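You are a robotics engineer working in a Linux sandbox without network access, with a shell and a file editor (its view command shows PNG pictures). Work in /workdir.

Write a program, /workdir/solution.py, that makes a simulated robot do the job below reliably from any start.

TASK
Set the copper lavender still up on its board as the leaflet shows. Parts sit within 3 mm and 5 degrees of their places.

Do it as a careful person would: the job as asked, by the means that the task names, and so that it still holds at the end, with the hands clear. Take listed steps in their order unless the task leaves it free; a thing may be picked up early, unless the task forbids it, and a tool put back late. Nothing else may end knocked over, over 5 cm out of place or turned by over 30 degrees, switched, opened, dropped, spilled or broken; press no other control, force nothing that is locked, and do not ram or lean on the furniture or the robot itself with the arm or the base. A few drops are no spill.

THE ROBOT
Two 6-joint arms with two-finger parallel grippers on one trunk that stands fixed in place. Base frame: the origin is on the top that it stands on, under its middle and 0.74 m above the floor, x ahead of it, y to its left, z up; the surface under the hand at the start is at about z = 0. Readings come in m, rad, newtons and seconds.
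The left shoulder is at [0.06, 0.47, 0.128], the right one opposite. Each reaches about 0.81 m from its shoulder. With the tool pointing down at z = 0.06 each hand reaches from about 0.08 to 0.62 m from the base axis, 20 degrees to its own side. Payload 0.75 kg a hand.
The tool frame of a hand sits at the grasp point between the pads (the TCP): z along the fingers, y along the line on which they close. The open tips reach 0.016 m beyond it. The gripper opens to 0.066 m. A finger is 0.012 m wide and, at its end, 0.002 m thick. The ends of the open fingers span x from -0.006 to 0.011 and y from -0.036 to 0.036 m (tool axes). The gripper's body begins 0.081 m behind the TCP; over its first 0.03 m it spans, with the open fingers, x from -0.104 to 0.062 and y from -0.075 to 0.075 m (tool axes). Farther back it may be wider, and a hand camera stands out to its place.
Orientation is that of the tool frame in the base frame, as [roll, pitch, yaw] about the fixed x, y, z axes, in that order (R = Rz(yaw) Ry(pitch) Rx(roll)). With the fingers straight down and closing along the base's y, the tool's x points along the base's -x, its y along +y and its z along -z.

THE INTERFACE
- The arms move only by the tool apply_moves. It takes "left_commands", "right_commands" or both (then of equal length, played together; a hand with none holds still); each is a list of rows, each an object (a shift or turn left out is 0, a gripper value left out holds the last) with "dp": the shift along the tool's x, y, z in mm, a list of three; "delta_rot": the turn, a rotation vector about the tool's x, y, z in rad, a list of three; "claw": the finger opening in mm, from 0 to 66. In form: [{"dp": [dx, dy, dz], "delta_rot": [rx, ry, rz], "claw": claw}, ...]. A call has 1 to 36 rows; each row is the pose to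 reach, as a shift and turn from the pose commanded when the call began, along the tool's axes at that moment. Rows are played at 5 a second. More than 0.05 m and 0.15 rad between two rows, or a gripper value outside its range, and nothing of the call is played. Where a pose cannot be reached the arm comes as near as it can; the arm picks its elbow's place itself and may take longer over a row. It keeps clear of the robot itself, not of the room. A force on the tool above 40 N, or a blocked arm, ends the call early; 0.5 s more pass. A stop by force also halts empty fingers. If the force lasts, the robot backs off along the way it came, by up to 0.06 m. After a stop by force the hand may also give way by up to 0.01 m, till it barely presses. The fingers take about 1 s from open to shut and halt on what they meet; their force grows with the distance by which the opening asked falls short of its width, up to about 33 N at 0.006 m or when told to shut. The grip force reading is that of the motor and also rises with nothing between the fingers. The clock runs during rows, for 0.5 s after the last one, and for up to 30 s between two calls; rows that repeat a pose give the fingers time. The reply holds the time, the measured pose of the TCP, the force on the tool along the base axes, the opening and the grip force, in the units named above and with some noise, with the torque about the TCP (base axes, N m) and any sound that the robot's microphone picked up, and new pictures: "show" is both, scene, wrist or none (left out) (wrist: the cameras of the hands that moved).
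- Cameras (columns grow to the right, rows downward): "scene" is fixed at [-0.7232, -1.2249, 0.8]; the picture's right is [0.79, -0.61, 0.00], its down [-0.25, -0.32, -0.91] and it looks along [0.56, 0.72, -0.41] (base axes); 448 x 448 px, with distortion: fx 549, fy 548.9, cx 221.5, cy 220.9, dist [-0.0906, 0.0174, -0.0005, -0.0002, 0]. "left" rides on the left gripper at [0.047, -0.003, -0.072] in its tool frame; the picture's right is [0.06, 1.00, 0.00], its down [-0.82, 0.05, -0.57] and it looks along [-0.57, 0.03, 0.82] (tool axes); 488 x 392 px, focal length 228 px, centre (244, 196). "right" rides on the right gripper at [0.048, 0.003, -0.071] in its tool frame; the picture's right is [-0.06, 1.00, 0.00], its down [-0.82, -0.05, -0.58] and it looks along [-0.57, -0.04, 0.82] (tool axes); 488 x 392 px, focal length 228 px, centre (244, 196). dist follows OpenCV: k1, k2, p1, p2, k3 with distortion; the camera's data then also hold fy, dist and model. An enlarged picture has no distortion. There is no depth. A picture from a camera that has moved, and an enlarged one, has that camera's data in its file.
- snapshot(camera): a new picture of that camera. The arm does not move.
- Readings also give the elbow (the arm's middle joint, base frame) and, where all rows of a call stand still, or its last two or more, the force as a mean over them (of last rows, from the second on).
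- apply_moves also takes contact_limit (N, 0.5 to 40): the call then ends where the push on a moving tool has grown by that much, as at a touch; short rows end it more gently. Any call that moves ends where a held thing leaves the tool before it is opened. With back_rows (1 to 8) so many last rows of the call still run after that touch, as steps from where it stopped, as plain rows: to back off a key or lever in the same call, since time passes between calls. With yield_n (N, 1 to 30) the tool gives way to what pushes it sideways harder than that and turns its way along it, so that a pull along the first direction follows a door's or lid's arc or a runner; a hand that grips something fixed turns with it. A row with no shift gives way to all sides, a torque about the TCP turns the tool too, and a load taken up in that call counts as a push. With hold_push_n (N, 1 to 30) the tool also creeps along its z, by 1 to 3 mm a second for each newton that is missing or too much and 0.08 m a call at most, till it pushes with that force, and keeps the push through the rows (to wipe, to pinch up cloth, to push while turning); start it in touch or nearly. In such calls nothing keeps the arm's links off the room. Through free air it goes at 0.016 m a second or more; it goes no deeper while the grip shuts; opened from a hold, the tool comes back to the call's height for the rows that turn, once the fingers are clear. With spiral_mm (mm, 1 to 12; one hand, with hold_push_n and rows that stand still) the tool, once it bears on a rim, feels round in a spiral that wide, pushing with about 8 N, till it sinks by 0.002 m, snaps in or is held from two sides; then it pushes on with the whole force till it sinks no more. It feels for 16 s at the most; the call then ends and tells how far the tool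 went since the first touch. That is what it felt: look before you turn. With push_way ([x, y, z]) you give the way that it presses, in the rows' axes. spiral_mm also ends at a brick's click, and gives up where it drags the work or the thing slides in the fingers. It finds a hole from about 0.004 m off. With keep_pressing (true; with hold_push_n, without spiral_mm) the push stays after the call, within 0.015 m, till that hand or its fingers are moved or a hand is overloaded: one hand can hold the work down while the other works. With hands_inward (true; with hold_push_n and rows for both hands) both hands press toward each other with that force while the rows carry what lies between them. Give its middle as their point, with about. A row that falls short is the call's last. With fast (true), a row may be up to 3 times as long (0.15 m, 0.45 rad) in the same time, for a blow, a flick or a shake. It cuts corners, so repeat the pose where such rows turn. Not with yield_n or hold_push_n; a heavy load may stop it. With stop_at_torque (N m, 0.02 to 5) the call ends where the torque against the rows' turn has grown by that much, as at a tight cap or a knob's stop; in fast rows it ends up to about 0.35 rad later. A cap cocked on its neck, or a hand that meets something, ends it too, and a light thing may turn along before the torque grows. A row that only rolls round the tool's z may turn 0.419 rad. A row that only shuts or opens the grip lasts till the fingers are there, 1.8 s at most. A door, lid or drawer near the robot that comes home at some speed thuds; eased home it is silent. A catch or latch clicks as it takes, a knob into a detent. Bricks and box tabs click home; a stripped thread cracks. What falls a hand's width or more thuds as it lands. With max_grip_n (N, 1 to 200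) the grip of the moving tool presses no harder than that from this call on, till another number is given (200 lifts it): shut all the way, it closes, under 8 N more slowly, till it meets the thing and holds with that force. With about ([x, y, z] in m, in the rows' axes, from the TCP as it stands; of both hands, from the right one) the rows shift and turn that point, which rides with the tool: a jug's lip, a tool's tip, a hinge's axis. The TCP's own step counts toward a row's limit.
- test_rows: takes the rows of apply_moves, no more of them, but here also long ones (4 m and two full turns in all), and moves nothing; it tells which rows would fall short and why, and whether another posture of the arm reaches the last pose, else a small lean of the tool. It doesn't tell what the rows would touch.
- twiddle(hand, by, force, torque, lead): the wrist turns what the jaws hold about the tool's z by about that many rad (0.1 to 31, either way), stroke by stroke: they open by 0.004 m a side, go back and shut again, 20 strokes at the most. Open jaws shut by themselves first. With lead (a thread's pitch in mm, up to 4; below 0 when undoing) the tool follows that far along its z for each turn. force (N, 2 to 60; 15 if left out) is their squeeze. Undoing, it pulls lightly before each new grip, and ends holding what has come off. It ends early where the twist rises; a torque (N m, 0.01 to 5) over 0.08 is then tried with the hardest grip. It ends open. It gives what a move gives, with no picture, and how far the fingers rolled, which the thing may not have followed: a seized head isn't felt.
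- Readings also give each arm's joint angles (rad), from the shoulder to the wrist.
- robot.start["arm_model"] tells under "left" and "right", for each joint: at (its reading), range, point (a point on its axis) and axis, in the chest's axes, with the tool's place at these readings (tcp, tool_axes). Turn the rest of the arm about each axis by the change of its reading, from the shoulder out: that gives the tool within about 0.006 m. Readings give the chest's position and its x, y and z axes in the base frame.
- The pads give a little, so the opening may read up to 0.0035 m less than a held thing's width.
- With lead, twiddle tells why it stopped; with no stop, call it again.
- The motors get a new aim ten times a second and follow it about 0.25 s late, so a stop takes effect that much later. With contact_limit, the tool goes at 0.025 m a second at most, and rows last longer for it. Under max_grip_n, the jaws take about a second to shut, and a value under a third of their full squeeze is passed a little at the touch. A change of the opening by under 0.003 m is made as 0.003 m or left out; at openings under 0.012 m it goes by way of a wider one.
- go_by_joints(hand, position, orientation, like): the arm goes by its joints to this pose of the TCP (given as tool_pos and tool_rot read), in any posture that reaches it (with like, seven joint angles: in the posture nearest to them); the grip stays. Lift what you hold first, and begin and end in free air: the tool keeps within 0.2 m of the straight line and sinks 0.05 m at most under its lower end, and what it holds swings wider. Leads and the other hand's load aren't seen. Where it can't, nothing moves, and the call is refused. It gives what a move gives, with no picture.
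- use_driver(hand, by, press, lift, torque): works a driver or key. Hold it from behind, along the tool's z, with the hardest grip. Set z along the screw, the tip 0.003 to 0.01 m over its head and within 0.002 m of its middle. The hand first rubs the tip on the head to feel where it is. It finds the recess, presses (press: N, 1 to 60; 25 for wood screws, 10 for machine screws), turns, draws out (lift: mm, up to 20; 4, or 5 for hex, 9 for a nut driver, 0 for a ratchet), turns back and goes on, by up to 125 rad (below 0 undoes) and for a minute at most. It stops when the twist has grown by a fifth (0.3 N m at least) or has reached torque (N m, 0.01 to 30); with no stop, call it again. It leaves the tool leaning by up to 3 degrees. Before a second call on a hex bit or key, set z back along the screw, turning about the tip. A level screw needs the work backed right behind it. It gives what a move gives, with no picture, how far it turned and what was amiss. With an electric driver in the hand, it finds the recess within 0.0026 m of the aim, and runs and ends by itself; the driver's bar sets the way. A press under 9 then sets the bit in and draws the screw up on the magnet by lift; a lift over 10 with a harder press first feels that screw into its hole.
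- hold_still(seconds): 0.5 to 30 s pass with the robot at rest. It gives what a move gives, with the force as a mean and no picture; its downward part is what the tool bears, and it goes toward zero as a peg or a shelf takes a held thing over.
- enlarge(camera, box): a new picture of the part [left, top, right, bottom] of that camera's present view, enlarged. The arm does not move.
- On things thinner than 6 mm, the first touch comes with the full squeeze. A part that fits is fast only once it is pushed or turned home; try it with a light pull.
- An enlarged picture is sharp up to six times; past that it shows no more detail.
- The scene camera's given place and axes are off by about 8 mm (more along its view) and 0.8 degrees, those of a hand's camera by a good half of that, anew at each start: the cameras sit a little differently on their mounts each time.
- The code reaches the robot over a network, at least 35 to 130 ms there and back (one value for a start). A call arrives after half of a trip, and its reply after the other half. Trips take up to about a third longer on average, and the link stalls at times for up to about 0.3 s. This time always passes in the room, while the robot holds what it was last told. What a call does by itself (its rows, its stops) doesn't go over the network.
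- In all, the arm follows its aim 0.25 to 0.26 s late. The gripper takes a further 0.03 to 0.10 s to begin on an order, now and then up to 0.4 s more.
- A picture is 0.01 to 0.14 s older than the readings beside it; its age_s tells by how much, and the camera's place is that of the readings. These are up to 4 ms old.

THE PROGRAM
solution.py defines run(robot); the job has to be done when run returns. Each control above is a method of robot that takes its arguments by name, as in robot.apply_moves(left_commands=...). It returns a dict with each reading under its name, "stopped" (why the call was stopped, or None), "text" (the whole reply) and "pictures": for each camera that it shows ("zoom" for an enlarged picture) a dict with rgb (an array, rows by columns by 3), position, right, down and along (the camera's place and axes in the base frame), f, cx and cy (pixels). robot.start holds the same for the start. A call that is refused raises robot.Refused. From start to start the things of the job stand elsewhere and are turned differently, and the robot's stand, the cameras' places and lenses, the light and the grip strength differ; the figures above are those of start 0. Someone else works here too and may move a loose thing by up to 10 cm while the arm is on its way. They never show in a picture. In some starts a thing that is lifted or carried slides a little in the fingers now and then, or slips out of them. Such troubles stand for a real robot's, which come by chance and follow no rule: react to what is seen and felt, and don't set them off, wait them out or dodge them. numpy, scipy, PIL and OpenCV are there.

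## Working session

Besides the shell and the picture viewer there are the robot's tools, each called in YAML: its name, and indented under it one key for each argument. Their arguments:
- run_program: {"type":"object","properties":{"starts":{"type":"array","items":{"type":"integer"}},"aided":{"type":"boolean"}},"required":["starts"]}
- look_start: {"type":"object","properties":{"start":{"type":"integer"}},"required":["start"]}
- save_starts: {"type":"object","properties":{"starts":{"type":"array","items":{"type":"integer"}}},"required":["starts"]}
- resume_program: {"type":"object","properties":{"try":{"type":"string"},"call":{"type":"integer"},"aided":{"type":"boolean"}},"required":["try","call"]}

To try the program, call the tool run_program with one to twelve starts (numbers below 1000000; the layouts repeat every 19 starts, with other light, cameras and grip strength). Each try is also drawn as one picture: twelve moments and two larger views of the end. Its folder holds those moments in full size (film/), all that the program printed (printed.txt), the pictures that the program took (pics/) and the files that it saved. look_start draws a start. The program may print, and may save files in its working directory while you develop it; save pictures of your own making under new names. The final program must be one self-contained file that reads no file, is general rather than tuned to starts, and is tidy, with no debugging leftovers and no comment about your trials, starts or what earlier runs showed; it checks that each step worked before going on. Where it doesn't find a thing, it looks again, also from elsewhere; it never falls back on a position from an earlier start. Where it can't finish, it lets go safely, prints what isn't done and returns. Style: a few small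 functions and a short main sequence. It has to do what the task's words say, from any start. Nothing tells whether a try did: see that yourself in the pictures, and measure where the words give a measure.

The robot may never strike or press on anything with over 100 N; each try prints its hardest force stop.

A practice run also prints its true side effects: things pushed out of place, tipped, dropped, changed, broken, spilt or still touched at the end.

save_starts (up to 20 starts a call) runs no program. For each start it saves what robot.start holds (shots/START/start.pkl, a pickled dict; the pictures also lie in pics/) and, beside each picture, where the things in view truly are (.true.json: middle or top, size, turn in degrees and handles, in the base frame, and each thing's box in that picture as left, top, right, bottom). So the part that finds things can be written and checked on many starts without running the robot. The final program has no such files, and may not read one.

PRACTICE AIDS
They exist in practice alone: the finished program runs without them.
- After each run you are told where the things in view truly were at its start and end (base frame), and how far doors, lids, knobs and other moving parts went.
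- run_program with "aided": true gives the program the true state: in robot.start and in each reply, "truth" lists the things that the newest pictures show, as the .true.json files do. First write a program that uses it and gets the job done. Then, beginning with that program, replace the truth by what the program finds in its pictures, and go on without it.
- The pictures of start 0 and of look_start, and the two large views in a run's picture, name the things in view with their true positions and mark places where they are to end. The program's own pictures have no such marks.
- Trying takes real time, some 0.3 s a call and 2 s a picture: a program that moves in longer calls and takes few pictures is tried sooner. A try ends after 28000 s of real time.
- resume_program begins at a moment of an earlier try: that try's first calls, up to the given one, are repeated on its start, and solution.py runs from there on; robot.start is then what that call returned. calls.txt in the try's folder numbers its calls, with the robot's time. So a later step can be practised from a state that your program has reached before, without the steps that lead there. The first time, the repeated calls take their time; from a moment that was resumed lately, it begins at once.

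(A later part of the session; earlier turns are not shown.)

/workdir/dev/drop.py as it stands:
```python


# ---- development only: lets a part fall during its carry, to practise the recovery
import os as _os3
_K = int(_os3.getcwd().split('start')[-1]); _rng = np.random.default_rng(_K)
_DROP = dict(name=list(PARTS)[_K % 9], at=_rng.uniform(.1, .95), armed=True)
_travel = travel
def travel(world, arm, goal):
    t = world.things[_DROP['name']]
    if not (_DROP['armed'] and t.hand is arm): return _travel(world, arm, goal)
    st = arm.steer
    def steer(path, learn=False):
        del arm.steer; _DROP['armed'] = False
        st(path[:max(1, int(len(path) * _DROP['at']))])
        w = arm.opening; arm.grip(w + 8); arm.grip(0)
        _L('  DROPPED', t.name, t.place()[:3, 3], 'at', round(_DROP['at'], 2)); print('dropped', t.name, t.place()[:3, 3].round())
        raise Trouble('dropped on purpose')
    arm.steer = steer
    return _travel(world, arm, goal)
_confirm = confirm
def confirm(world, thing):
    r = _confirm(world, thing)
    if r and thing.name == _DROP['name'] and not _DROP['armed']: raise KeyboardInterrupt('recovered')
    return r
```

```bash
cd /workdir && ls && wc -l src/* dev/log.py dev/drop.py dev/rec.py && cat dev/mk.sh && cat src/a_geo.py src/b_shapes.py
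```

```text
dev
pics
runs
shots
solution.py
src
start0
view
  163 src/a_geo.py
   56 src/b_shapes.py
  173 src/c_arm.py
  225 src/d_see.py
  153 src/e_plan.py
  281 src/f_find.py
  108 src/g_grasp.py
  261 src/h_hand.py
   94 dev/log.py
   24 dev/drop.py
   29 dev/rec.py
 1567 total
#!/bin/bash
# builds dev/sol.py (clean) and solution.py (clean + optional dev tails)
cd /workdir; cat src/[a-z]_*.py > dev/sol.py; cat dev/sol.py "$@" > solution.py
"""Sets the copper lavender still up on its board. Lengths are in mm, angles in rad.

Every part has a shape model that is fitted to the edges in the hand cameras' pictures. One
Kalman filter holds the poses of all things together with the errors of both arms and cameras.
While one hand sets a part down, the other hand's camera watches from the side.
"""
import collections
import contextlib
import functools
import itertools

import cv2
import numpy as np
from numpy.linalg import inv, norm
from scipy.linalg import block_diag
from scipy.spatial.transform import Rotation

RANDOM = np.random.default_rng(0)
DOWN = np.diag([-1., 1, -1, 1])


class Trouble(Exception):
    """A step did not work."""


# ------------------------------------------------------------------------------------ geometry

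def frame(x=0., y=0., z=0., yaw=0., tilt=0., lean=0.):
    pose = np.eye(4)
    pose[:3, :3] = Rotation.from_euler('ZYX', [yaw, -tilt, lean]).as_matrix()
    pose[:3, 3] = x, y, z
    return pose


def raised(pose, height):
    return frame(z=height) @ pose


def backed(tool, distance):
    return tool @ frame(z=-distance)


def rigid(place, axes):
    return np.vstack([np.c_[axes, place], [0, 0, 0, 1]])


def step(twist):
    return rigid(twist[:3], Rotation.from_rotvec(twist[3:]).as_matrix())


def between(a, b):
    """The shift and turn that lead from pose a to pose b, in the axes of a."""
    change = inv(a) @ b
    return np.r_[change[:3, 3], Rotation.from_matrix(change[:3, :3]).as_rotvec()]


def twists(pose):
    """Columns: the motions that unit shifts along and turns about the pose's own axes make."""
    axes = pose[:3, :3]
    return np.block([[axes, np.cross(pose[:3, 3], axes.T).T], [np.zeros((3, 3)), axes]])


def carry(pose, points):
    return points @ np.swapaxes(pose[..., :3, :3], -1, -2) + pose[..., None, :3, 3]


def unit(vectors):
    return vectors / (norm(vectors, axis=-1, keepdims=True) + 1e-12)


def heading(pose):
    return np.arctan2(pose[1, 0], pose[0, 0])


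def wrap(angle):
    return (angle + np.pi) % (2 * np.pi) - np.pi


def chop(corners, spacing):
    """Evenly spaced points along a polyline, and its direction at each."""
    legs = np.diff(corners, axis=0)
    run = np.r_[0, np.cumsum(norm(legs, axis=1))]
    at = np.arange(min(spacing, run[-1]) / 2, run[-1], spacing)
    leg = np.searchsorted(run, at) - 1
    way = unit(legs)[leg]
    return corners[leg] + way * (at - run[leg])[:, None], way


def circle(radius, z, count):
    angle = np.arange(count) * 2 * np.pi / count
    return np.c_[radius * np.cos(angle), radius * np.sin(angle), np.full(count, z)]


# -------------------------------------------------------------------------------------- shapes
# contour() gives rows of: a point of an edge seen from the eye, its direction, its weight.

class Lathe:
    """A turned solid: (radius, height, how well a crease shows there), up the outside first."""

    def __init__(self, outline, x=0, y=0):
        self.outline, self.at = np.array(outline, float), np.array([x, y, 0.])
        corners = self.outline[:, :2]
        self.radius, self.low, self.high = corners[:, 0].max(), *np.sort(corners[:, 1])[[0, -1]]
        solid = np.zeros((int(8 * (self.high - self.low)) + 16, int(8 * self.radius) + 16), np.uint8)
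        cv2.fillPoly(solid, [np.int32((corners - [0, self.low - 1]) * 128)], 1, shift=4)
        self.solid = cv2.erode(solid, np.ones((5, 5))) > 0

    def contour(self, eye, spacing):
        eye = eye - self.at
        far, bearing = np.hypot(*eye[:2]) + 1e-6, np.arctan2(eye[1], eye[0])
        corners = self.outline[:, :2]
        legs = np.roll(corners, -1, 0) - corners
        slope, level = legs[:, 1] * far, legs[:, 0] * (corners[:, 1] - eye[2]) - legs[:, 1] * corners[:, 0]
        rows = [np.zeros((0, 7))]
        for i, (radius, z, crease) in enumerate(self.outline):
            if radius > 0 and crease >= 0:
                points = circle(radius, z, max(10, int(2 * np.pi * radius / spacing)))
                side = np.cos(np.arctan2(points[:, 1], points[:, 0]) - bearing)
                before, after = (slope[k] * side + level[k] > 0 for k in (i - 1, i))
                convex = legs[i - 1, 0] * legs[i, 1] > legs[i - 1, 1] * legs[i, 0]
                weight = np.where(before != after, convex, crease * before)
                rows.append(np.c_[points, np.cross([0, 0, 1], points), weight][weight > 0])
            if slope[i] > abs(level[i]) and norm(legs[i]) > spacing / 2:
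                for angle in bearing + np.arccos(-level[i] / slope[i]) * np.array([-1, 1]):
                    spin = np.array([[np.cos(angle), np.sin(angle), 0], [0, 0, 1]])
                    points, way = chop(np.array([corners[i], corners[i] + legs[i]]) @ spin, spacing)
                    rows.append(np.c_[points, way, np.ones(len(way))])
        return np.vstack(rows) + np.r_[self.at, 0, 0, 0, 0]

    def hides(self, points, eye):
        points, way = points - self.at, unit(eye - points)
        size = np.hypot(self.radius, (self.high - self.low) / 2)
        to_middle = [0, 0, (self.low + self.high) / 2] - points
        along = (to_middle * way).sum(1)
        near = (norm(np.cross(to_middle, way), axis=1) < size) & (along > -size)
        runs = np.maximum(along[near, None] + np.arange(-size, size, 1.), 0)
        ray = points[near, None] + runs[..., None] * way[near, None]
        rows = np.clip((ray[..., 2] - self.low + 1) * 8 + .5, 0, self.solid.shape[0] - 1)
        columns = np.minimum(np.hypot(ray[..., 0], ray[..., 1]) * 8 + .5, self.solid.shape[1] - 1)
        near[near] = self.solid[rows.astype(int), columns.astype(int)].any(1)
        return near


class Tube:
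    """A round tube along a polyline; with no radius, a sharp edge."""

    def __init__(self, corners, radius=0, weight=1):
        self.corners, self.radius, self.weight = np.array(corners, float), radius, weight

    def contour(self, eye, spacing):
        points, way = chop(self.corners, spacing)
        sight = unit(points - eye)
        across = np.cross(way, sight)
        sides = (-self.radius, self.radius) if self.radius else (0,)
        rows = [np.c_[points + side * unit(across), way, np.full(len(way), self.weight)] for side in sides]
        return np.vstack([side[norm(across, axis=1) > .25] for side in rows])

    def hides(self, points, eye):
        if not self.radius:
            return np.zeros(len(points), bool)
        to_axis, way = chop(self.corners, 3)[0] - points[:, None], unit(eye - points)[:, None]
        along = (to_axis * way).sum(2)
        return ((along > 0) & ((to_axis ** 2).sum(2) - along ** 2 < (.85 * self.radius) ** 2)).any(1)


def rim(outer, bevel, inner, low, high):
    return [(outer, low, .3), (outer, high, 1), (bevel, high, 1), (inner, high - bevel + inner, 1), (inner, low, .3)]


def socket(high):
    return [(9, high - 16, 1), (9, high, 1), (7.45, high, 1), (5.35, high - 2.1, 1), (5.35, high - 12, -1), (0, high - 12, 0)]


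def spigot(x, z):
    return Lathe([(0, z - 10, 0), (4.5, z - 10, 1), (4.5, z, 0), (8.9, z, .5), (8.9, z + 4.4, .5), (7.85, z + 5.5, -1),
                  (6, z + 5.5, .5), (0, z + 5.5, 0)], x)


def post(x, high):
    return Lathe([(0, 10, 0), (14, 10, .3), (14, high, .3), (0, high, 0)], x)


def finger(opening, side):
    """Corners of a finger in the tool's frame, those of its tip first."""
    pad = np.array([(7.9, 0, 17.3), (-2, 0, 17.3), (7.9, 1.6, 17.3), (16.7, 21, -26.7), (-25.7, 6.4, -46.7),
                    (24, 8, -45), (24, 30, -45), (22, 8, -72), (22, 32, -72), (-28, 8, -72), (-28, 32, -72)])
    return (pad + [0, opening / 2, 0]) * [1, side, 1]


BOARD_TOP, STOVE_X, STAND_X, FLASK_X = 14, -95, 45, 117.1
PIPE_ENDS = np.array([(-70, 0, 89.5), (70, 0, 29.5)])
PIPE_LINE = [(-70, 0, 95), (-70, 0, 115.4), (-69.1, 0, 120), (-66.4, 0, 123.9), (-62.6, 0, 126.5), (-58.1, 0, 127.3),
             (-53.5, 0, 126.4), (57.3, 0, 80.1), (64, 0, 75.6), (68.4, 0, 68.9), (70, 0, 61), (70, 0, 35)]
SHAPES = dict(
    board=[*(Lathe([(0, 14, 0), (4, 14, 1), (4, 14.8, 0), (0, 14.8, 0)], x, y) for x in (-149, 149) for y in (-49, 49)),
           Lathe(rim(44.55, 41.75, 40.5, 14, 20), STOVE_X), Lathe(rim(26.05, 23.75, 22.7, 14, 18), STOVE_X),
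           Lathe(rim(25.05, 22.8, 21.7, 14, 19), FLASK_X), Lathe(rim(41, 36.85, 35.6, 62, 73), STAND_X),
           Lathe([(0, 14, 0), (34, 14, .3), (34, 20, .3), (19, 20, -1), (19, 56, 0), (41, 56, .3), (41, 62, -1), (0, 62, 0)], STAND_X),
           Tube([(159.7 * x, 59.6 * y, 12.5) for x, y in ((-1, -1), (1, -1), (1, 1), (-1, 1), (-1, -1))], weight=.15)],
    burner=[Lathe([(0, 0, 0), (22, 0, 1), (22, 14.1, 0), (21.1, 16, 0), (8, 21.5, .5), (8, 25.5, 1), (3.6, 25.5, 1),
                   (3.6, 31, 0), (0, 31, 0)])],
    ring=[Lathe([(40, 0, 1), (40, 48, 0), (37, 48, 0), (37, 0, 1)])],
    boiler=[Lathe([(0, 0, 0), (35.6, 0, 1), (35.6, 8.4, 0), (42.4, 8.4, 1), (44.3, 14, 0), (45.9, 20, 0), (46, 26, 0),
                   (44.7, 30, 0), (43.7, 33, 0), (41.8, 36, 0), (28.3, 48.6, 1), (28.3, 64, 1), (27, 64, 1),
                   (25.7, 62.7, 1), (25.7, 48.6, 0), (0, 48.6, -1)])],
    column=[Lathe([(24.2, 0, 1), (24.2, 7.9, 0), (28.5, 7.9, 1), (28.5, 26, .5), (29.2, 29, 0), (28.5, 32, .5),
                   (28.5, 50, 1), (26.8, 50, 1), (25.6, 48.8, 1), (25.6, 10.1, .5), (21.9, 10.1, .5), (21.9, 0, 1)])],
    sieve=[Lathe([(0, 0, 0), (24.2, 0, .5), (24.2, 15, .3), (23, 15, 1), (21, 17.5, -1), (5.9, 19, .5), (5.9, 33.5, 1),
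                  (0, 33.5, 0)])],
    head=[Lathe([(0, 0, 0), (24.2, 0, 1), (24.2, 8, 0), (28.5, 8, 1), (30.4, 12, 0), (31.9, 16, 0), (32.5, 20, 0), (32, 24, 0),
                 (30.3, 28, 0), (28.1, 31, 0), (24, 34, 0), (16, 38, 0), (11.5, 41, 0), *socket(62)])],
    flask=[Lathe([(0, 0, 0), (21, 0, 1), (21, 19.7, 0), (10.6, 30.8, .5), (10.6, 39, .7), (9.3, 39, .3), (9.3, 30, -1), (0, 30, 0)])],
    cooler=[Lathe([(0, .65, 0), (34.8, .65, 1), (34.8, 64.7, .5), (36.15, 65.3, 0), (35.65, 66, 0), (34.65, 66.4, 0),
                   (31.7, 66.45, 1), (31.7, 40, -1), (0, 40, 0)]), Lathe([(0, 76, 0), *socket(92)]),
            Tube([(35, 0, 8.9), (68, 0, 8.9), (71.4, 0, 6.9), (72.4, 0, 1)], 3.9)],
    pipe=[Tube(PIPE_LINE, 6.05), *(spigot(x, z) for x, _, z in PIPE_ENDS)],
    holder=[post(x, z) for x, _, z in PIPE_ENDS],
    leaflet=[], fingers=[])
MIDDLES = dict(board=0, burner=12, ring=24, boiler=30, column=25, sieve=12, head=25, flask=17, cooler=36, pipe=85)
```

```bash
cd /workdir && cat src/c_arm.py src/d_see.py
```

```text
# ---------------------------------------------------------------------------------------- arms

UPPER_ARM, FOREARM, HAND = (59.55, 0, 300), 300, 199.8
LINKS = [frame(), frame(), frame(*UPPER_ARM), frame(z=FOREARM), frame(), frame()]
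JOINT_AXES = [5, 4, 4, 5, 4, 5]
JOINT_LOW, JOINT_HIGH = np.array([-2.9, -1.2, .6, -2.6, .3, -2.8]), np.array([2.9, 1.14, 2.9, 2.6, 2.12, 2.8])
LEAD = np.array([.2, 1, 1, .2, 1, .2])
LENS = frame(47, 0, -72)
JOINTS, SAG, MOUNT, FOOT = slice(6), slice(6, 9), slice(9, 15), slice(15, 21)
ARM_SIGMAS = [.02, .008, .01, .045, .035, .04, .003, .004, .004, 4.5, 4.5, 4.5, .006, .006, .006, 3, 3, 2, .004, .004, 0]
PAD_X, TIP_Z = 3, 17
HAND_BALLS = np.array([*((0, y, -100, 20) for y in range(-66, 67, 22)), (-84, -12, -122, 35), (-84, 12, -122, 35),
                       (-45, 0, -122, 20), (50, 0, -84, 14), (0, 0, -130, 32), (0, 0, -165, 35), (0, 0, -HAND, 42)])


def pack(vectors):
    """Tool poses for rows of x, y, z, yaw, tilt, lean."""
    poses = np.tile(np.eye(4), (len(vectors), 1, 1))
    poses[:, :3, :3] = Rotation.from_euler('ZYX', vectors[:, 3:] * [1, -1, 1]).as_matrix()
    poses[:, :3, 3] = vectors[:, :3]
    return poses @ DOWN


def gravity(q):
    """How hard the arm's own weight bends shoulder, elbow and wrist, as three columns."""
    moments = np.array([1.2, .9, .25]) * np.sin(np.cumsum(q[[1, 2, 4]]) + [.2, 0, 0])
    return np.eye(6)[:, [1, 2, 4]] * np.cumsum(moments[::-1])[::-1]


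class Arm:
    """One arm: its readings, the errors in them, and moves that allow for its friction."""

    def __init__(self, robot, side, slot):
        self.robot, self.side, self.slot = robot, side, slot
        self.sign = 1 if side == 'left' else -1
        self.shoulder = np.array([60, 470. * self.sign, 128])
        self.errors = np.zeros(len(ARM_SIGMAS))
        self.friction = np.array([[-3, 2, 0, -2, -6, -4], [3, 36, 17, 2, 6, 4]]) / 1000
        self.read(robot.start)
        self.aim, self.last_seen, self.trim = self.reading, self.q, np.zeros(3)

    def read(self, reply):
        self.reply = reply
        self.reading = rigid(np.array(reply[self.side + '_tool_pos']) * 1000,
                             Rotation.from_euler('xyz', reply[self.side + '_tool_rot']).as_matrix())
        self.q = self.solve(self.reading[None])[0]
        self.opening = reply[self.side + '_gripper_width'] * 1000

    def chain(self, q, foot=np.zeros(6)):
        """The frames of the shoulder, the six joints and the tool."""
        frames = [frame(*self.shoulder) @ step(foot)]
        for link, axis, angle in zip(LINKS, JOINT_AXES, q):
            frames.append(frames[-1] @ link @ step(np.eye(6)[axis] * angle))
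        return frames + [frames[-1] @ frame(z=HAND)]

    def solve(self, poses):
        wrist = poses[:, :3, 3] - HAND * poses[:, :3, 2] - self.shoulder
        waist, out, far = np.arctan2(wrist[:, 1], wrist[:, 0]), norm(wrist[:, :2], axis=1), norm(wrist, axis=1)
        length, crook = norm(UPPER_ARM), np.arctan2(UPPER_ARM[0], UPPER_ARM[2])
        cosine = (length ** 2 + far ** 2 - FOREARM ** 2) / (2 * length * far)
        upper = np.arctan2(out, wrist[:, 2]) - np.arccos(np.clip(cosine, -1, 1))
        fore = np.arctan2(out - length * np.sin(upper), wrist[:, 2] - length * np.cos(upper))
        rest = Rotation.from_euler('ZY', np.c_[waist, fore]).inv() * Rotation.from_matrix(poses[:, :3, :3])
        return np.c_[waist, upper - crook, fore - upper + crook, rest.as_euler('ZYZ')]

    def slack(self, poses):
        """How far each pose keeps the joints from the ends of their ranges."""
        q = self.solve(poses)
        return np.minimum(q - JOINT_LOW, JOINT_HIGH - q).min(1)

    def misreading(self, q):
        return self.errors[JOINTS] + gravity(q) @ self.errors[SAG]

    def tool(self, q=None):
        q = self.q if q is None else q
        return self.chain(q + self.misreading(q), self.errors[FOOT])[-1]

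    def spread(self, q, size):
        """How the tool's pose depends on the filter's state."""
        foot, *frames = self.chain(q + self.misreading(q), self.errors[FOOT])
        joints = np.array([twists(pose)[:, axis] for pose, axis in zip(frames, JOINT_AXES)]).T
        result = np.zeros((6, size))
        result[:, self.slot] = np.c_[joints, joints @ gravity(q), np.zeros((6, 6)), twists(foot)]
        return result

    def unpack(self, pose):
        """x, y, z, yaw, tilt, lean of a tool pose, the yaw counted from the arm's own direction."""
        ahead = np.arctan2(*(pose[:3, 3] - self.shoulder)[1::-1])
        yaw, pitch, lean = Rotation.from_matrix((pose @ DOWN)[:3, :3]).as_euler('ZYX')
        return np.r_[pose[:3, 3], ahead + wrap(yaw - ahead), -pitch, lean]

    def balls(self, poses, opening=None):
        """Balls (x, y, z, radius) that cover the hand, the forearm and, given an opening, the fingers."""
        local = HAND_BALLS
        for up in (3, 10, 19, 30, 44, 60) if opening is not None else ():
            local = np.vstack([local, [(PAD_X + x * (3.5 + up / 5), y * (opening / 2 + 1 + .27 * up), TIP_Z - up, 1.5 + up / 5)
                                       for x in (-1, 1) for y in (-1, 1)]])
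        q = self.solve(poses)
        elbow = self.shoulder + Rotation.from_euler('ZY', q[:, :2]).apply(UPPER_ARM)
        wrist = poses[:, :3, 3] - HAND * poses[:, :3, 2]
        forearm = wrist[:, None] + (elbow - wrist)[:, None] * np.linspace(.15, 1, 7)[:, None]
        radii = np.tile(np.r_[local[:, 3], [38] * 7], (len(poses), 1))
        return np.dstack([np.hstack([carry(poses, local[:, :3]), forearm]), radii])

    def play(self, aims, claw=None):
        """Sends poses, as the robot reads them, in calls of at most 36 rows."""
        rows = []
        for aim in aims:
            last = rows[-1] if rows else self.aim
            change = between(last, aim)
            count = int(max(norm(change[:3]) / 45, norm(change[3:]) / .135)) + 1
            rows += [last @ step(change * (k + 1) / count) for k in range(count)]
        for first in range(0, len(rows), 36):
            changes = [between(self.aim, row).tolist() for row in rows[first:first + 36]]
            grip = {} if claw is None else {'claw': float(claw)}
            commands = [{'dp': change[:3], 'delta_rot': change[3:], **grip} for change in changes]
            self.read(self.robot.apply_moves(**{self.side + '_commands': commands}))
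            self.aim = self.reading if self.reply['stopped'] else rows[first:first + 36][-1]
            if self.reply['stopped']:
                raise Trouble(f'the {self.side} arm was stopped: {self.reply["stopped"]}')

    def steer(self, path, learn=False):
        """Follows joint readings. Each joint is led by the amount that friction holds it back."""
        aims, last, run = [], self.q, np.zeros(6)
        for q in path:
            change = (q - last) * (abs(q - last) > 2e-4)
            run = np.where(change * run < 0, change, run + change)
            lag = self.friction.mean(0) + LEAD * np.sign(run) * (self.friction[0] - self.friction[1]) / 2
            aims += [self.chain(one - lag)[-1] for one in ([q] if aims else [last, q])]
            last = q
        self.play(aims + aims[-1:] * 2)
        if learn:
            self.friction += .5 * np.clip(lag + self.q - last - self.friction, -.012, .012) * np.array([run > .012, run < -.012])

    def readings_for(self, poses):
        foot = frame(*self.shoulder)
        angles = self.solve(foot @ inv(foot @ step(self.errors[FOOT])) @ poses)
        return [q - self.misreading(q - self.misreading(q)) for q in angles]

    def line(self, corners, spacing):
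        """Tool poses on straight lines through the corners; a turn counts as 250 mm per rad."""
        scale = np.array([1, 1, 1, 250, 250, 250])
        vectors = [np.linspace(a, b, int(norm((b - a) * scale) / spacing) + 2)[1:] for a, b in zip(corners, corners[1:])]
        return pack(np.vstack(vectors))

    def glide(self, *poses, spacing=5):
        self.steer(self.readings_for(self.line([self.unpack(pose) for pose in (self.tool(), *poses)], spacing)))

    def reach(self, goal, point, within):
        """Comes straight down on a goal, again and again, till a point that rides on the tool is there."""
        for _ in range(6):
            aim = frame(*self.trim) @ goal
            self.glide(raised(aim, 10), aim, spacing=3)
            error = (self.tool() @ point - goal @ point)[:3, 3]
            self.trim = np.clip(self.trim - np.clip(error, -6, 6) * [.7, .7, .55], -8, 8)
            if norm(error * [1, 1, .35]) < within:
                break
        if norm(error) > 7:
            raise Trouble(f'something is in the way of the {self.side} hand')

    def push(self, shift):
        """Moves the aim on from where it is, so that friction goes on dragging as it did."""
        shares = np.r_[np.linspace(0, 1, int(norm(shift) / 2) + 2)[1:], 1, 1]
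        self.play([frame(*share * np.array(shift)) @ self.aim for share in shares])

    def lag(self):
        """How far the tool stays above its aim; it grows when the tool presses on something."""
        return (self.reading - self.aim)[2, 3]

    def grip(self, opening):
        self.play([self.aim] * 4, claw=min(opening, 66))


# -------------------------------------------------------------------------------------- seeing

def camera_pose(picture):
    axes = Rotation.from_matrix(np.array([picture[key] for key in ('right', 'down', 'along')]).T)
    return rigid(np.array(picture['position']) * 1000, axes.as_matrix())


class View:
    """A picture from a hand's camera, with the robot's own parts masked out."""

    def __init__(self, picture, arm, other):
        self.arm, self.q, self.rgb = arm, arm.q, picture['rgb']
        self.focal, self.centre = picture['f'], np.array([picture['cx'], picture['cy']]) - .5
        self.mount = inv(arm.reading @ LENS) @ camera_pose(picture)
        self.lab = cv2.GaussianBlur(cv2.cvtColor(np.float32(self.rgb) / 255, cv2.COLOR_RGB2Lab), (0, 0), .6)
        self.hands = [(hand, hand.q, hand.opening) for hand in (arm, other)]

    def lens(self, q=None):
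        return self.arm.tool(self.q if q is None else q) @ LENS @ step(self.arm.errors[MOUNT])

    def camera(self, q=None):
        return self.lens(q) @ self.mount

    def pixels(self, local):
        return local[..., :2] / np.maximum(local[..., 2:], 5) * self.focal + self.centre

    def clear(self):
        """1 where nothing of the robot is in the way."""
        mask, inward = np.ones(self.rgb.shape[:2], np.uint8), inv(self.camera())
        for hand, q, opening in self.hands:
            tool = hand.tool(q)
            for side in (-1, 1):
                corners = carry(inward @ tool, finger(opening, side))
                if hand is self.arm or corners[:, 2].min() > 20:
                    hull = cv2.convexHull(np.int32(self.pixels(corners)))
                    cv2.fillConvexPoly(mask, hull, 0)
                    cv2.polylines(mask, [hull], True, 0, 5 + int(2 * self.focal / max(corners[0, 2], 80)))
            for ball in hand.balls(tool[None])[0] if hand is not self.arm else ():
                centre = carry(inward, ball[None, :3])[0]
                if centre[2] > 1.5 * ball[3]:
                    size = ball[3] * self.focal * norm(centre) / centre[2] ** 2
                    cv2.circle(mask, np.int32(self.pixels(centre)).tolist(), int(size), 0, -1)
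        return mask

    def edges(self, pixels, normals, reach):
        """The six strongest edges across each point, within its reach: offsets and strengths."""
        run = np.arange(-np.ceil(reach.max()) - 1, np.ceil(reach.max()) + 1.1, .5)
        profile = 0
        for aside in (-1.5, 0, 1.5):
            grid = np.float32((pixels + aside * normals[:, ::-1] * [1, -1])[:, None] + run[:, None] * normals[:, None])
            profile += cv2.remap(self.lab, grid, None, cv2.INTER_CUBIC, borderMode=cv2.BORDER_REPLICATE) / 3
        slope = norm(profile[:, 2:] - profile[:, :-2], axis=2)
        left, middle, right = slope[:, :-2], slope[:, 1:-1], slope[:, 2:]
        peak = (middle > left) & (middle >= right) & (abs(run[2:-2]) <= reach[:, None])
        offsets = run[2:-2] + .25 * peak * (left - right) / np.minimum(left - 2 * middle + right, -1e-6)
        best = np.argsort(-middle * peak, axis=1)[:, :6]
        strength = np.take_along_axis(middle * peak, best, 1)
        return np.take_along_axis(offsets, best, 1), strength ** 2 / (strength ** 2 + 2.5 ** 2) * (1 + strength / 20) ** .5


class Thing:
    """A thing's shape and pose; while it is held, the pose is counted from the tool."""

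    def __init__(self, name, pieces, slot):
        self.name, self.pieces, self.slot = name, pieces, slot
        self.pose, self.hand = None, None

    def place(self):
        return self.hand.tool() @ self.pose if self.hand else self.pose

    def middle(self):
        return carry(self.place(), np.array([[0, 0, MIDDLES[self.name]]]))[0]


def match(gains, offsets, strength, noise, start, reach, tries, scatter):
    """The state, in standard deviations, that lays the most contour points on edges."""
    basis = np.linalg.svd(gains, full_matrices=False)[2][:24]
    gains, states = gains @ basis.T, start @ basis.T + RANDOM.normal(size=(tries, len(basis))) * scatter * (np.arange(tries) > 0)[:, None]
    for shrink in .65 ** np.arange(10):
        width = .8 ** 2 + (reach * shrink) ** 2
        pull = strength * np.exp(-(offsets - (states @ gains.T)[..., None]) ** 2 / (2 * width[:, None]))
        total = pull.sum(2) + 1e-9
        weight = total / (total + .25) / (noise * width / .8 ** 2)
        normal = np.eye(len(basis)) + (gains.T * weight[:, None]) @ gains
        states = np.linalg.solve(normal, ((weight * (pull * offsets).sum(2) / total) @ gains)[..., None])[..., 0]
    best = np.argmax(np.log1p(total / .25) @ (.8 ** 2 / noise) - (states ** 2).sum(1) / 2)
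    return states[best] @ basis, weight[best], np.minimum(pull[best].max(1) / .5, 1)


class Belief:
    """A Kalman filter over the errors of the arms and the poses of the things."""

    def __init__(self, robot):
        self.arms = [Arm(robot, side, np.arange(21) + 21 * k) for k, side in enumerate(('left', 'right'))]
        self.things = {name: Thing(name, pieces, np.arange(6) + 42 + 6 * k) for k, (name, pieces) in enumerate(SHAPES.items())}
        self.size = 42 + 6 * len(SHAPES)
        self.doubt = np.zeros((self.size, self.size))
        self.first_views = {arm: View(robot.start['pictures'][arm.side], arm, self.other(arm)) for arm in self.arms}
        self.done = []
        self.forget()

    def forget(self):
        self.doubt[:] = 0
        for thing in self.things.values():
            thing.pose = None
        for arm in self.arms:
            arm.errors = 0 * arm.errors
            self.loosen(arm, ARM_SIGMAS)

    def other(self, arm):
        return self.arms[arm is self.arms[0]]

    def loosen(self, item, sigmas, axes=None):
        root = np.diag(sigmas) if axes is None else twists(axes) @ np.diag(sigmas)
        self.doubt[np.ix_(item.slot[:len(root)], item.slot[:len(root)])] += root @ root.T

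    def unsettle(self, thing, sigmas):
        """More doubt about a thing's pose, along and about the base's axes through its middle."""
        self.loosen(thing, sigmas, inv(thing.pose) @ frame(*thing.middle()))

    def put(self, thing, pose, sigmas=(), hand=None, base=None):
        """Gives a thing a new pose; on a base, it shares the doubt about the base's pose."""
        thing.pose, thing.hand = pose, hand
        link = np.eye(self.size)
        link[thing.slot] = 0
        if base:
            link[np.ix_(thing.slot, base.slot)] = twists(inv(pose) @ base.pose)
        self.doubt = link @ self.doubt @ link.T
        if len(sigmas):
            self.unsettle(thing, sigmas)

    def shift(self, change):
        for arm in self.arms:
            arm.errors = arm.errors + change[arm.slot]
        for thing in self.things.values():
            if thing.pose is not None:
                thing.pose = thing.pose @ step(change[thing.slot])

    def look(self, arm, at=None, size=0):
        """A picture from the hand's camera, enlarged round a place if one is given."""
        if at is None:
            return View(arm.robot.snapshot(camera=arm.side)['pictures'][arm.side], arm, self.other(arm))
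        wide = self.first_views[arm]
        local = carry(inv(wide.camera(arm.q)), at[None])[0]
        full = np.array(wide.rgb.shape[1::-1])
        half = full / 2 * np.clip(size * wide.focal / local[2] / full[1], 1 / 6, 1)
        middle = np.clip(wide.pixels(local), half, full - half)
        box = np.int32(np.round(np.r_[middle - half, middle + half])).tolist()
        return View(arm.robot.enlarge(camera=arm.side, box=box)['pictures']['zoom'], arm, self.other(arm))

    def visible(self, view, thing, clear):
        """The thing's contour points that the view can show, in the base frame."""
        camera, pose = view.camera(), thing.place()
        eye = carry(inv(pose), camera[None, :3, 3])[0]
        rows = np.vstack([piece.contour(eye, 6 * norm(eye) / view.focal) for piece in thing.pieces])
        rows = np.c_[carry(pose, rows[:, :3]), rows[:, 3:6] @ pose[:3, :3].T, rows[:, 6]]
        pixels = np.float32(view.pixels(carry(inv(camera), rows[:, :3])))
        if clear is not None and len(rows):
            rows = rows[cv2.remap(clear, pixels[None], None, cv2.INTER_NEAREST)[0] > 0]
        for other in self.things.values():
            if other.pose is not None and clear is not None:
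                inward = inv(other.place())
                for piece in other.pieces:
                    rows = rows[~piece.hides(carry(inward, rows[:, :3]), carry(inward, camera[None, :3, 3])[0])]
        return rows

    def gains(self, view, thing, points, normals):
        """How far the points move along their normals in the picture as the state changes."""
        camera = view.camera()
        local = carry(inv(camera), points)
        pull = np.c_[normals, -(normals * local[:, :2]).sum(1) / local[:, 2]] * view.focal / local[:, 2:] @ camera[:3, :3].T
        motion = -view.arm.spread(view.q, self.size)
        motion[:, view.arm.slot[MOUNT]] -= twists(view.lens())
        motion[:, thing.slot] += twists(thing.place())
        if thing.hand:
            motion += thing.hand.spread(thing.hand.q, self.size)
        swelling = .003 * (pull * (points - points.mean(0))).sum(1)
        return np.c_[pull, np.cross(points, pull)] @ motion, swelling, view.focal / local[:, 2]

    def measure(self, view, thing, clear, root, blur):
        """The thing's contour in one view: gains, edges near it, noise and search widths."""
        rows = self.visible(view, thing, clear)
        if len(rows) < 8:
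            return None
        inward = inv(view.camera())
        pixels = view.pixels(carry(inward, rows[:, :3]))
        normals = unit(view.pixels(carry(inward, rows[:, :3] + .01 * unit(rows[:, 3:6]))) - pixels)[:, ::-1] * [1, -1]
        gains, swelling, scale = self.gains(view, thing, rows[:, :3], normals)
        reach = np.minimum(norm(gains @ root, axis=1) * blur, 20) + .5
        noise = (.4 ** 2 + (.12 * scale) ** 2) * max(1, len(rows) / 40) / rows[:, 6]
        return gains @ root, swelling, *view.edges(pixels, normals, 2.5 * reach + 2), noise, reach, rows[:, 6]

    def root(self):
        scale = np.sqrt(np.diag(self.doubt)) + 1e-12
        values, vectors = np.linalg.eigh(self.doubt / scale / scale[:, None])
        return scale[:, None] * vectors[:, values > 1e-9] * np.sqrt(values[values > 1e-9])

    def fit(self, views, things, needed=.5, masked=True, tries=32):
        """Fits things to the views. Gives the share of contour found; keeps the result if that is enough."""
        for arm, q in [(view.arm, view.q) for view in views] + [(thing.hand, thing.hand.q) for thing in things if thing.hand]:
            self.loosen(arm, [min(.003 * norm(q - arm.last_seen), .0012)] * 6)
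            arm.last_seen = q
        root = self.root()
        masks = [cv2.erode(view.clear, np.ones((5, 5)), borderValue=0) if masked else None for view in views]
        state, share = np.zeros(root.shape[1]), 0
        for blur, tries in ((1, tries), (.25, 8), (.04, 1)):
            found = [self.measure(view, thing, mask, root, blur) for view, mask in zip(views, masks) for thing in things]
            found = [one for one in found if one]
            if not found:
                share = 0
                break
            gains, _, offsets, strength, noise, reach, worth = (np.concatenate(column) for column in zip(*found))
            offsets = offsets + (gains @ state)[:, None]
            gains = np.c_[gains, block_diag(*(one[1][:, None] for one in found))]
            new, weight, hits = match(gains, offsets, strength, noise, np.r_[state, [0] * len(found)], reach / 2, tries, blur)
            self.shift(root @ (new[:len(state)] - state))
            state, share = new[:len(state)], np.average(hits, weights=worth)
        if share < needed:
            self.shift(-root @ state)
        else:
            self.doubt = root @ inv(np.eye(gains.shape[1]) + gains.T * weight @ gains)[:len(state), :len(state)] @ root.T
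        return share
```

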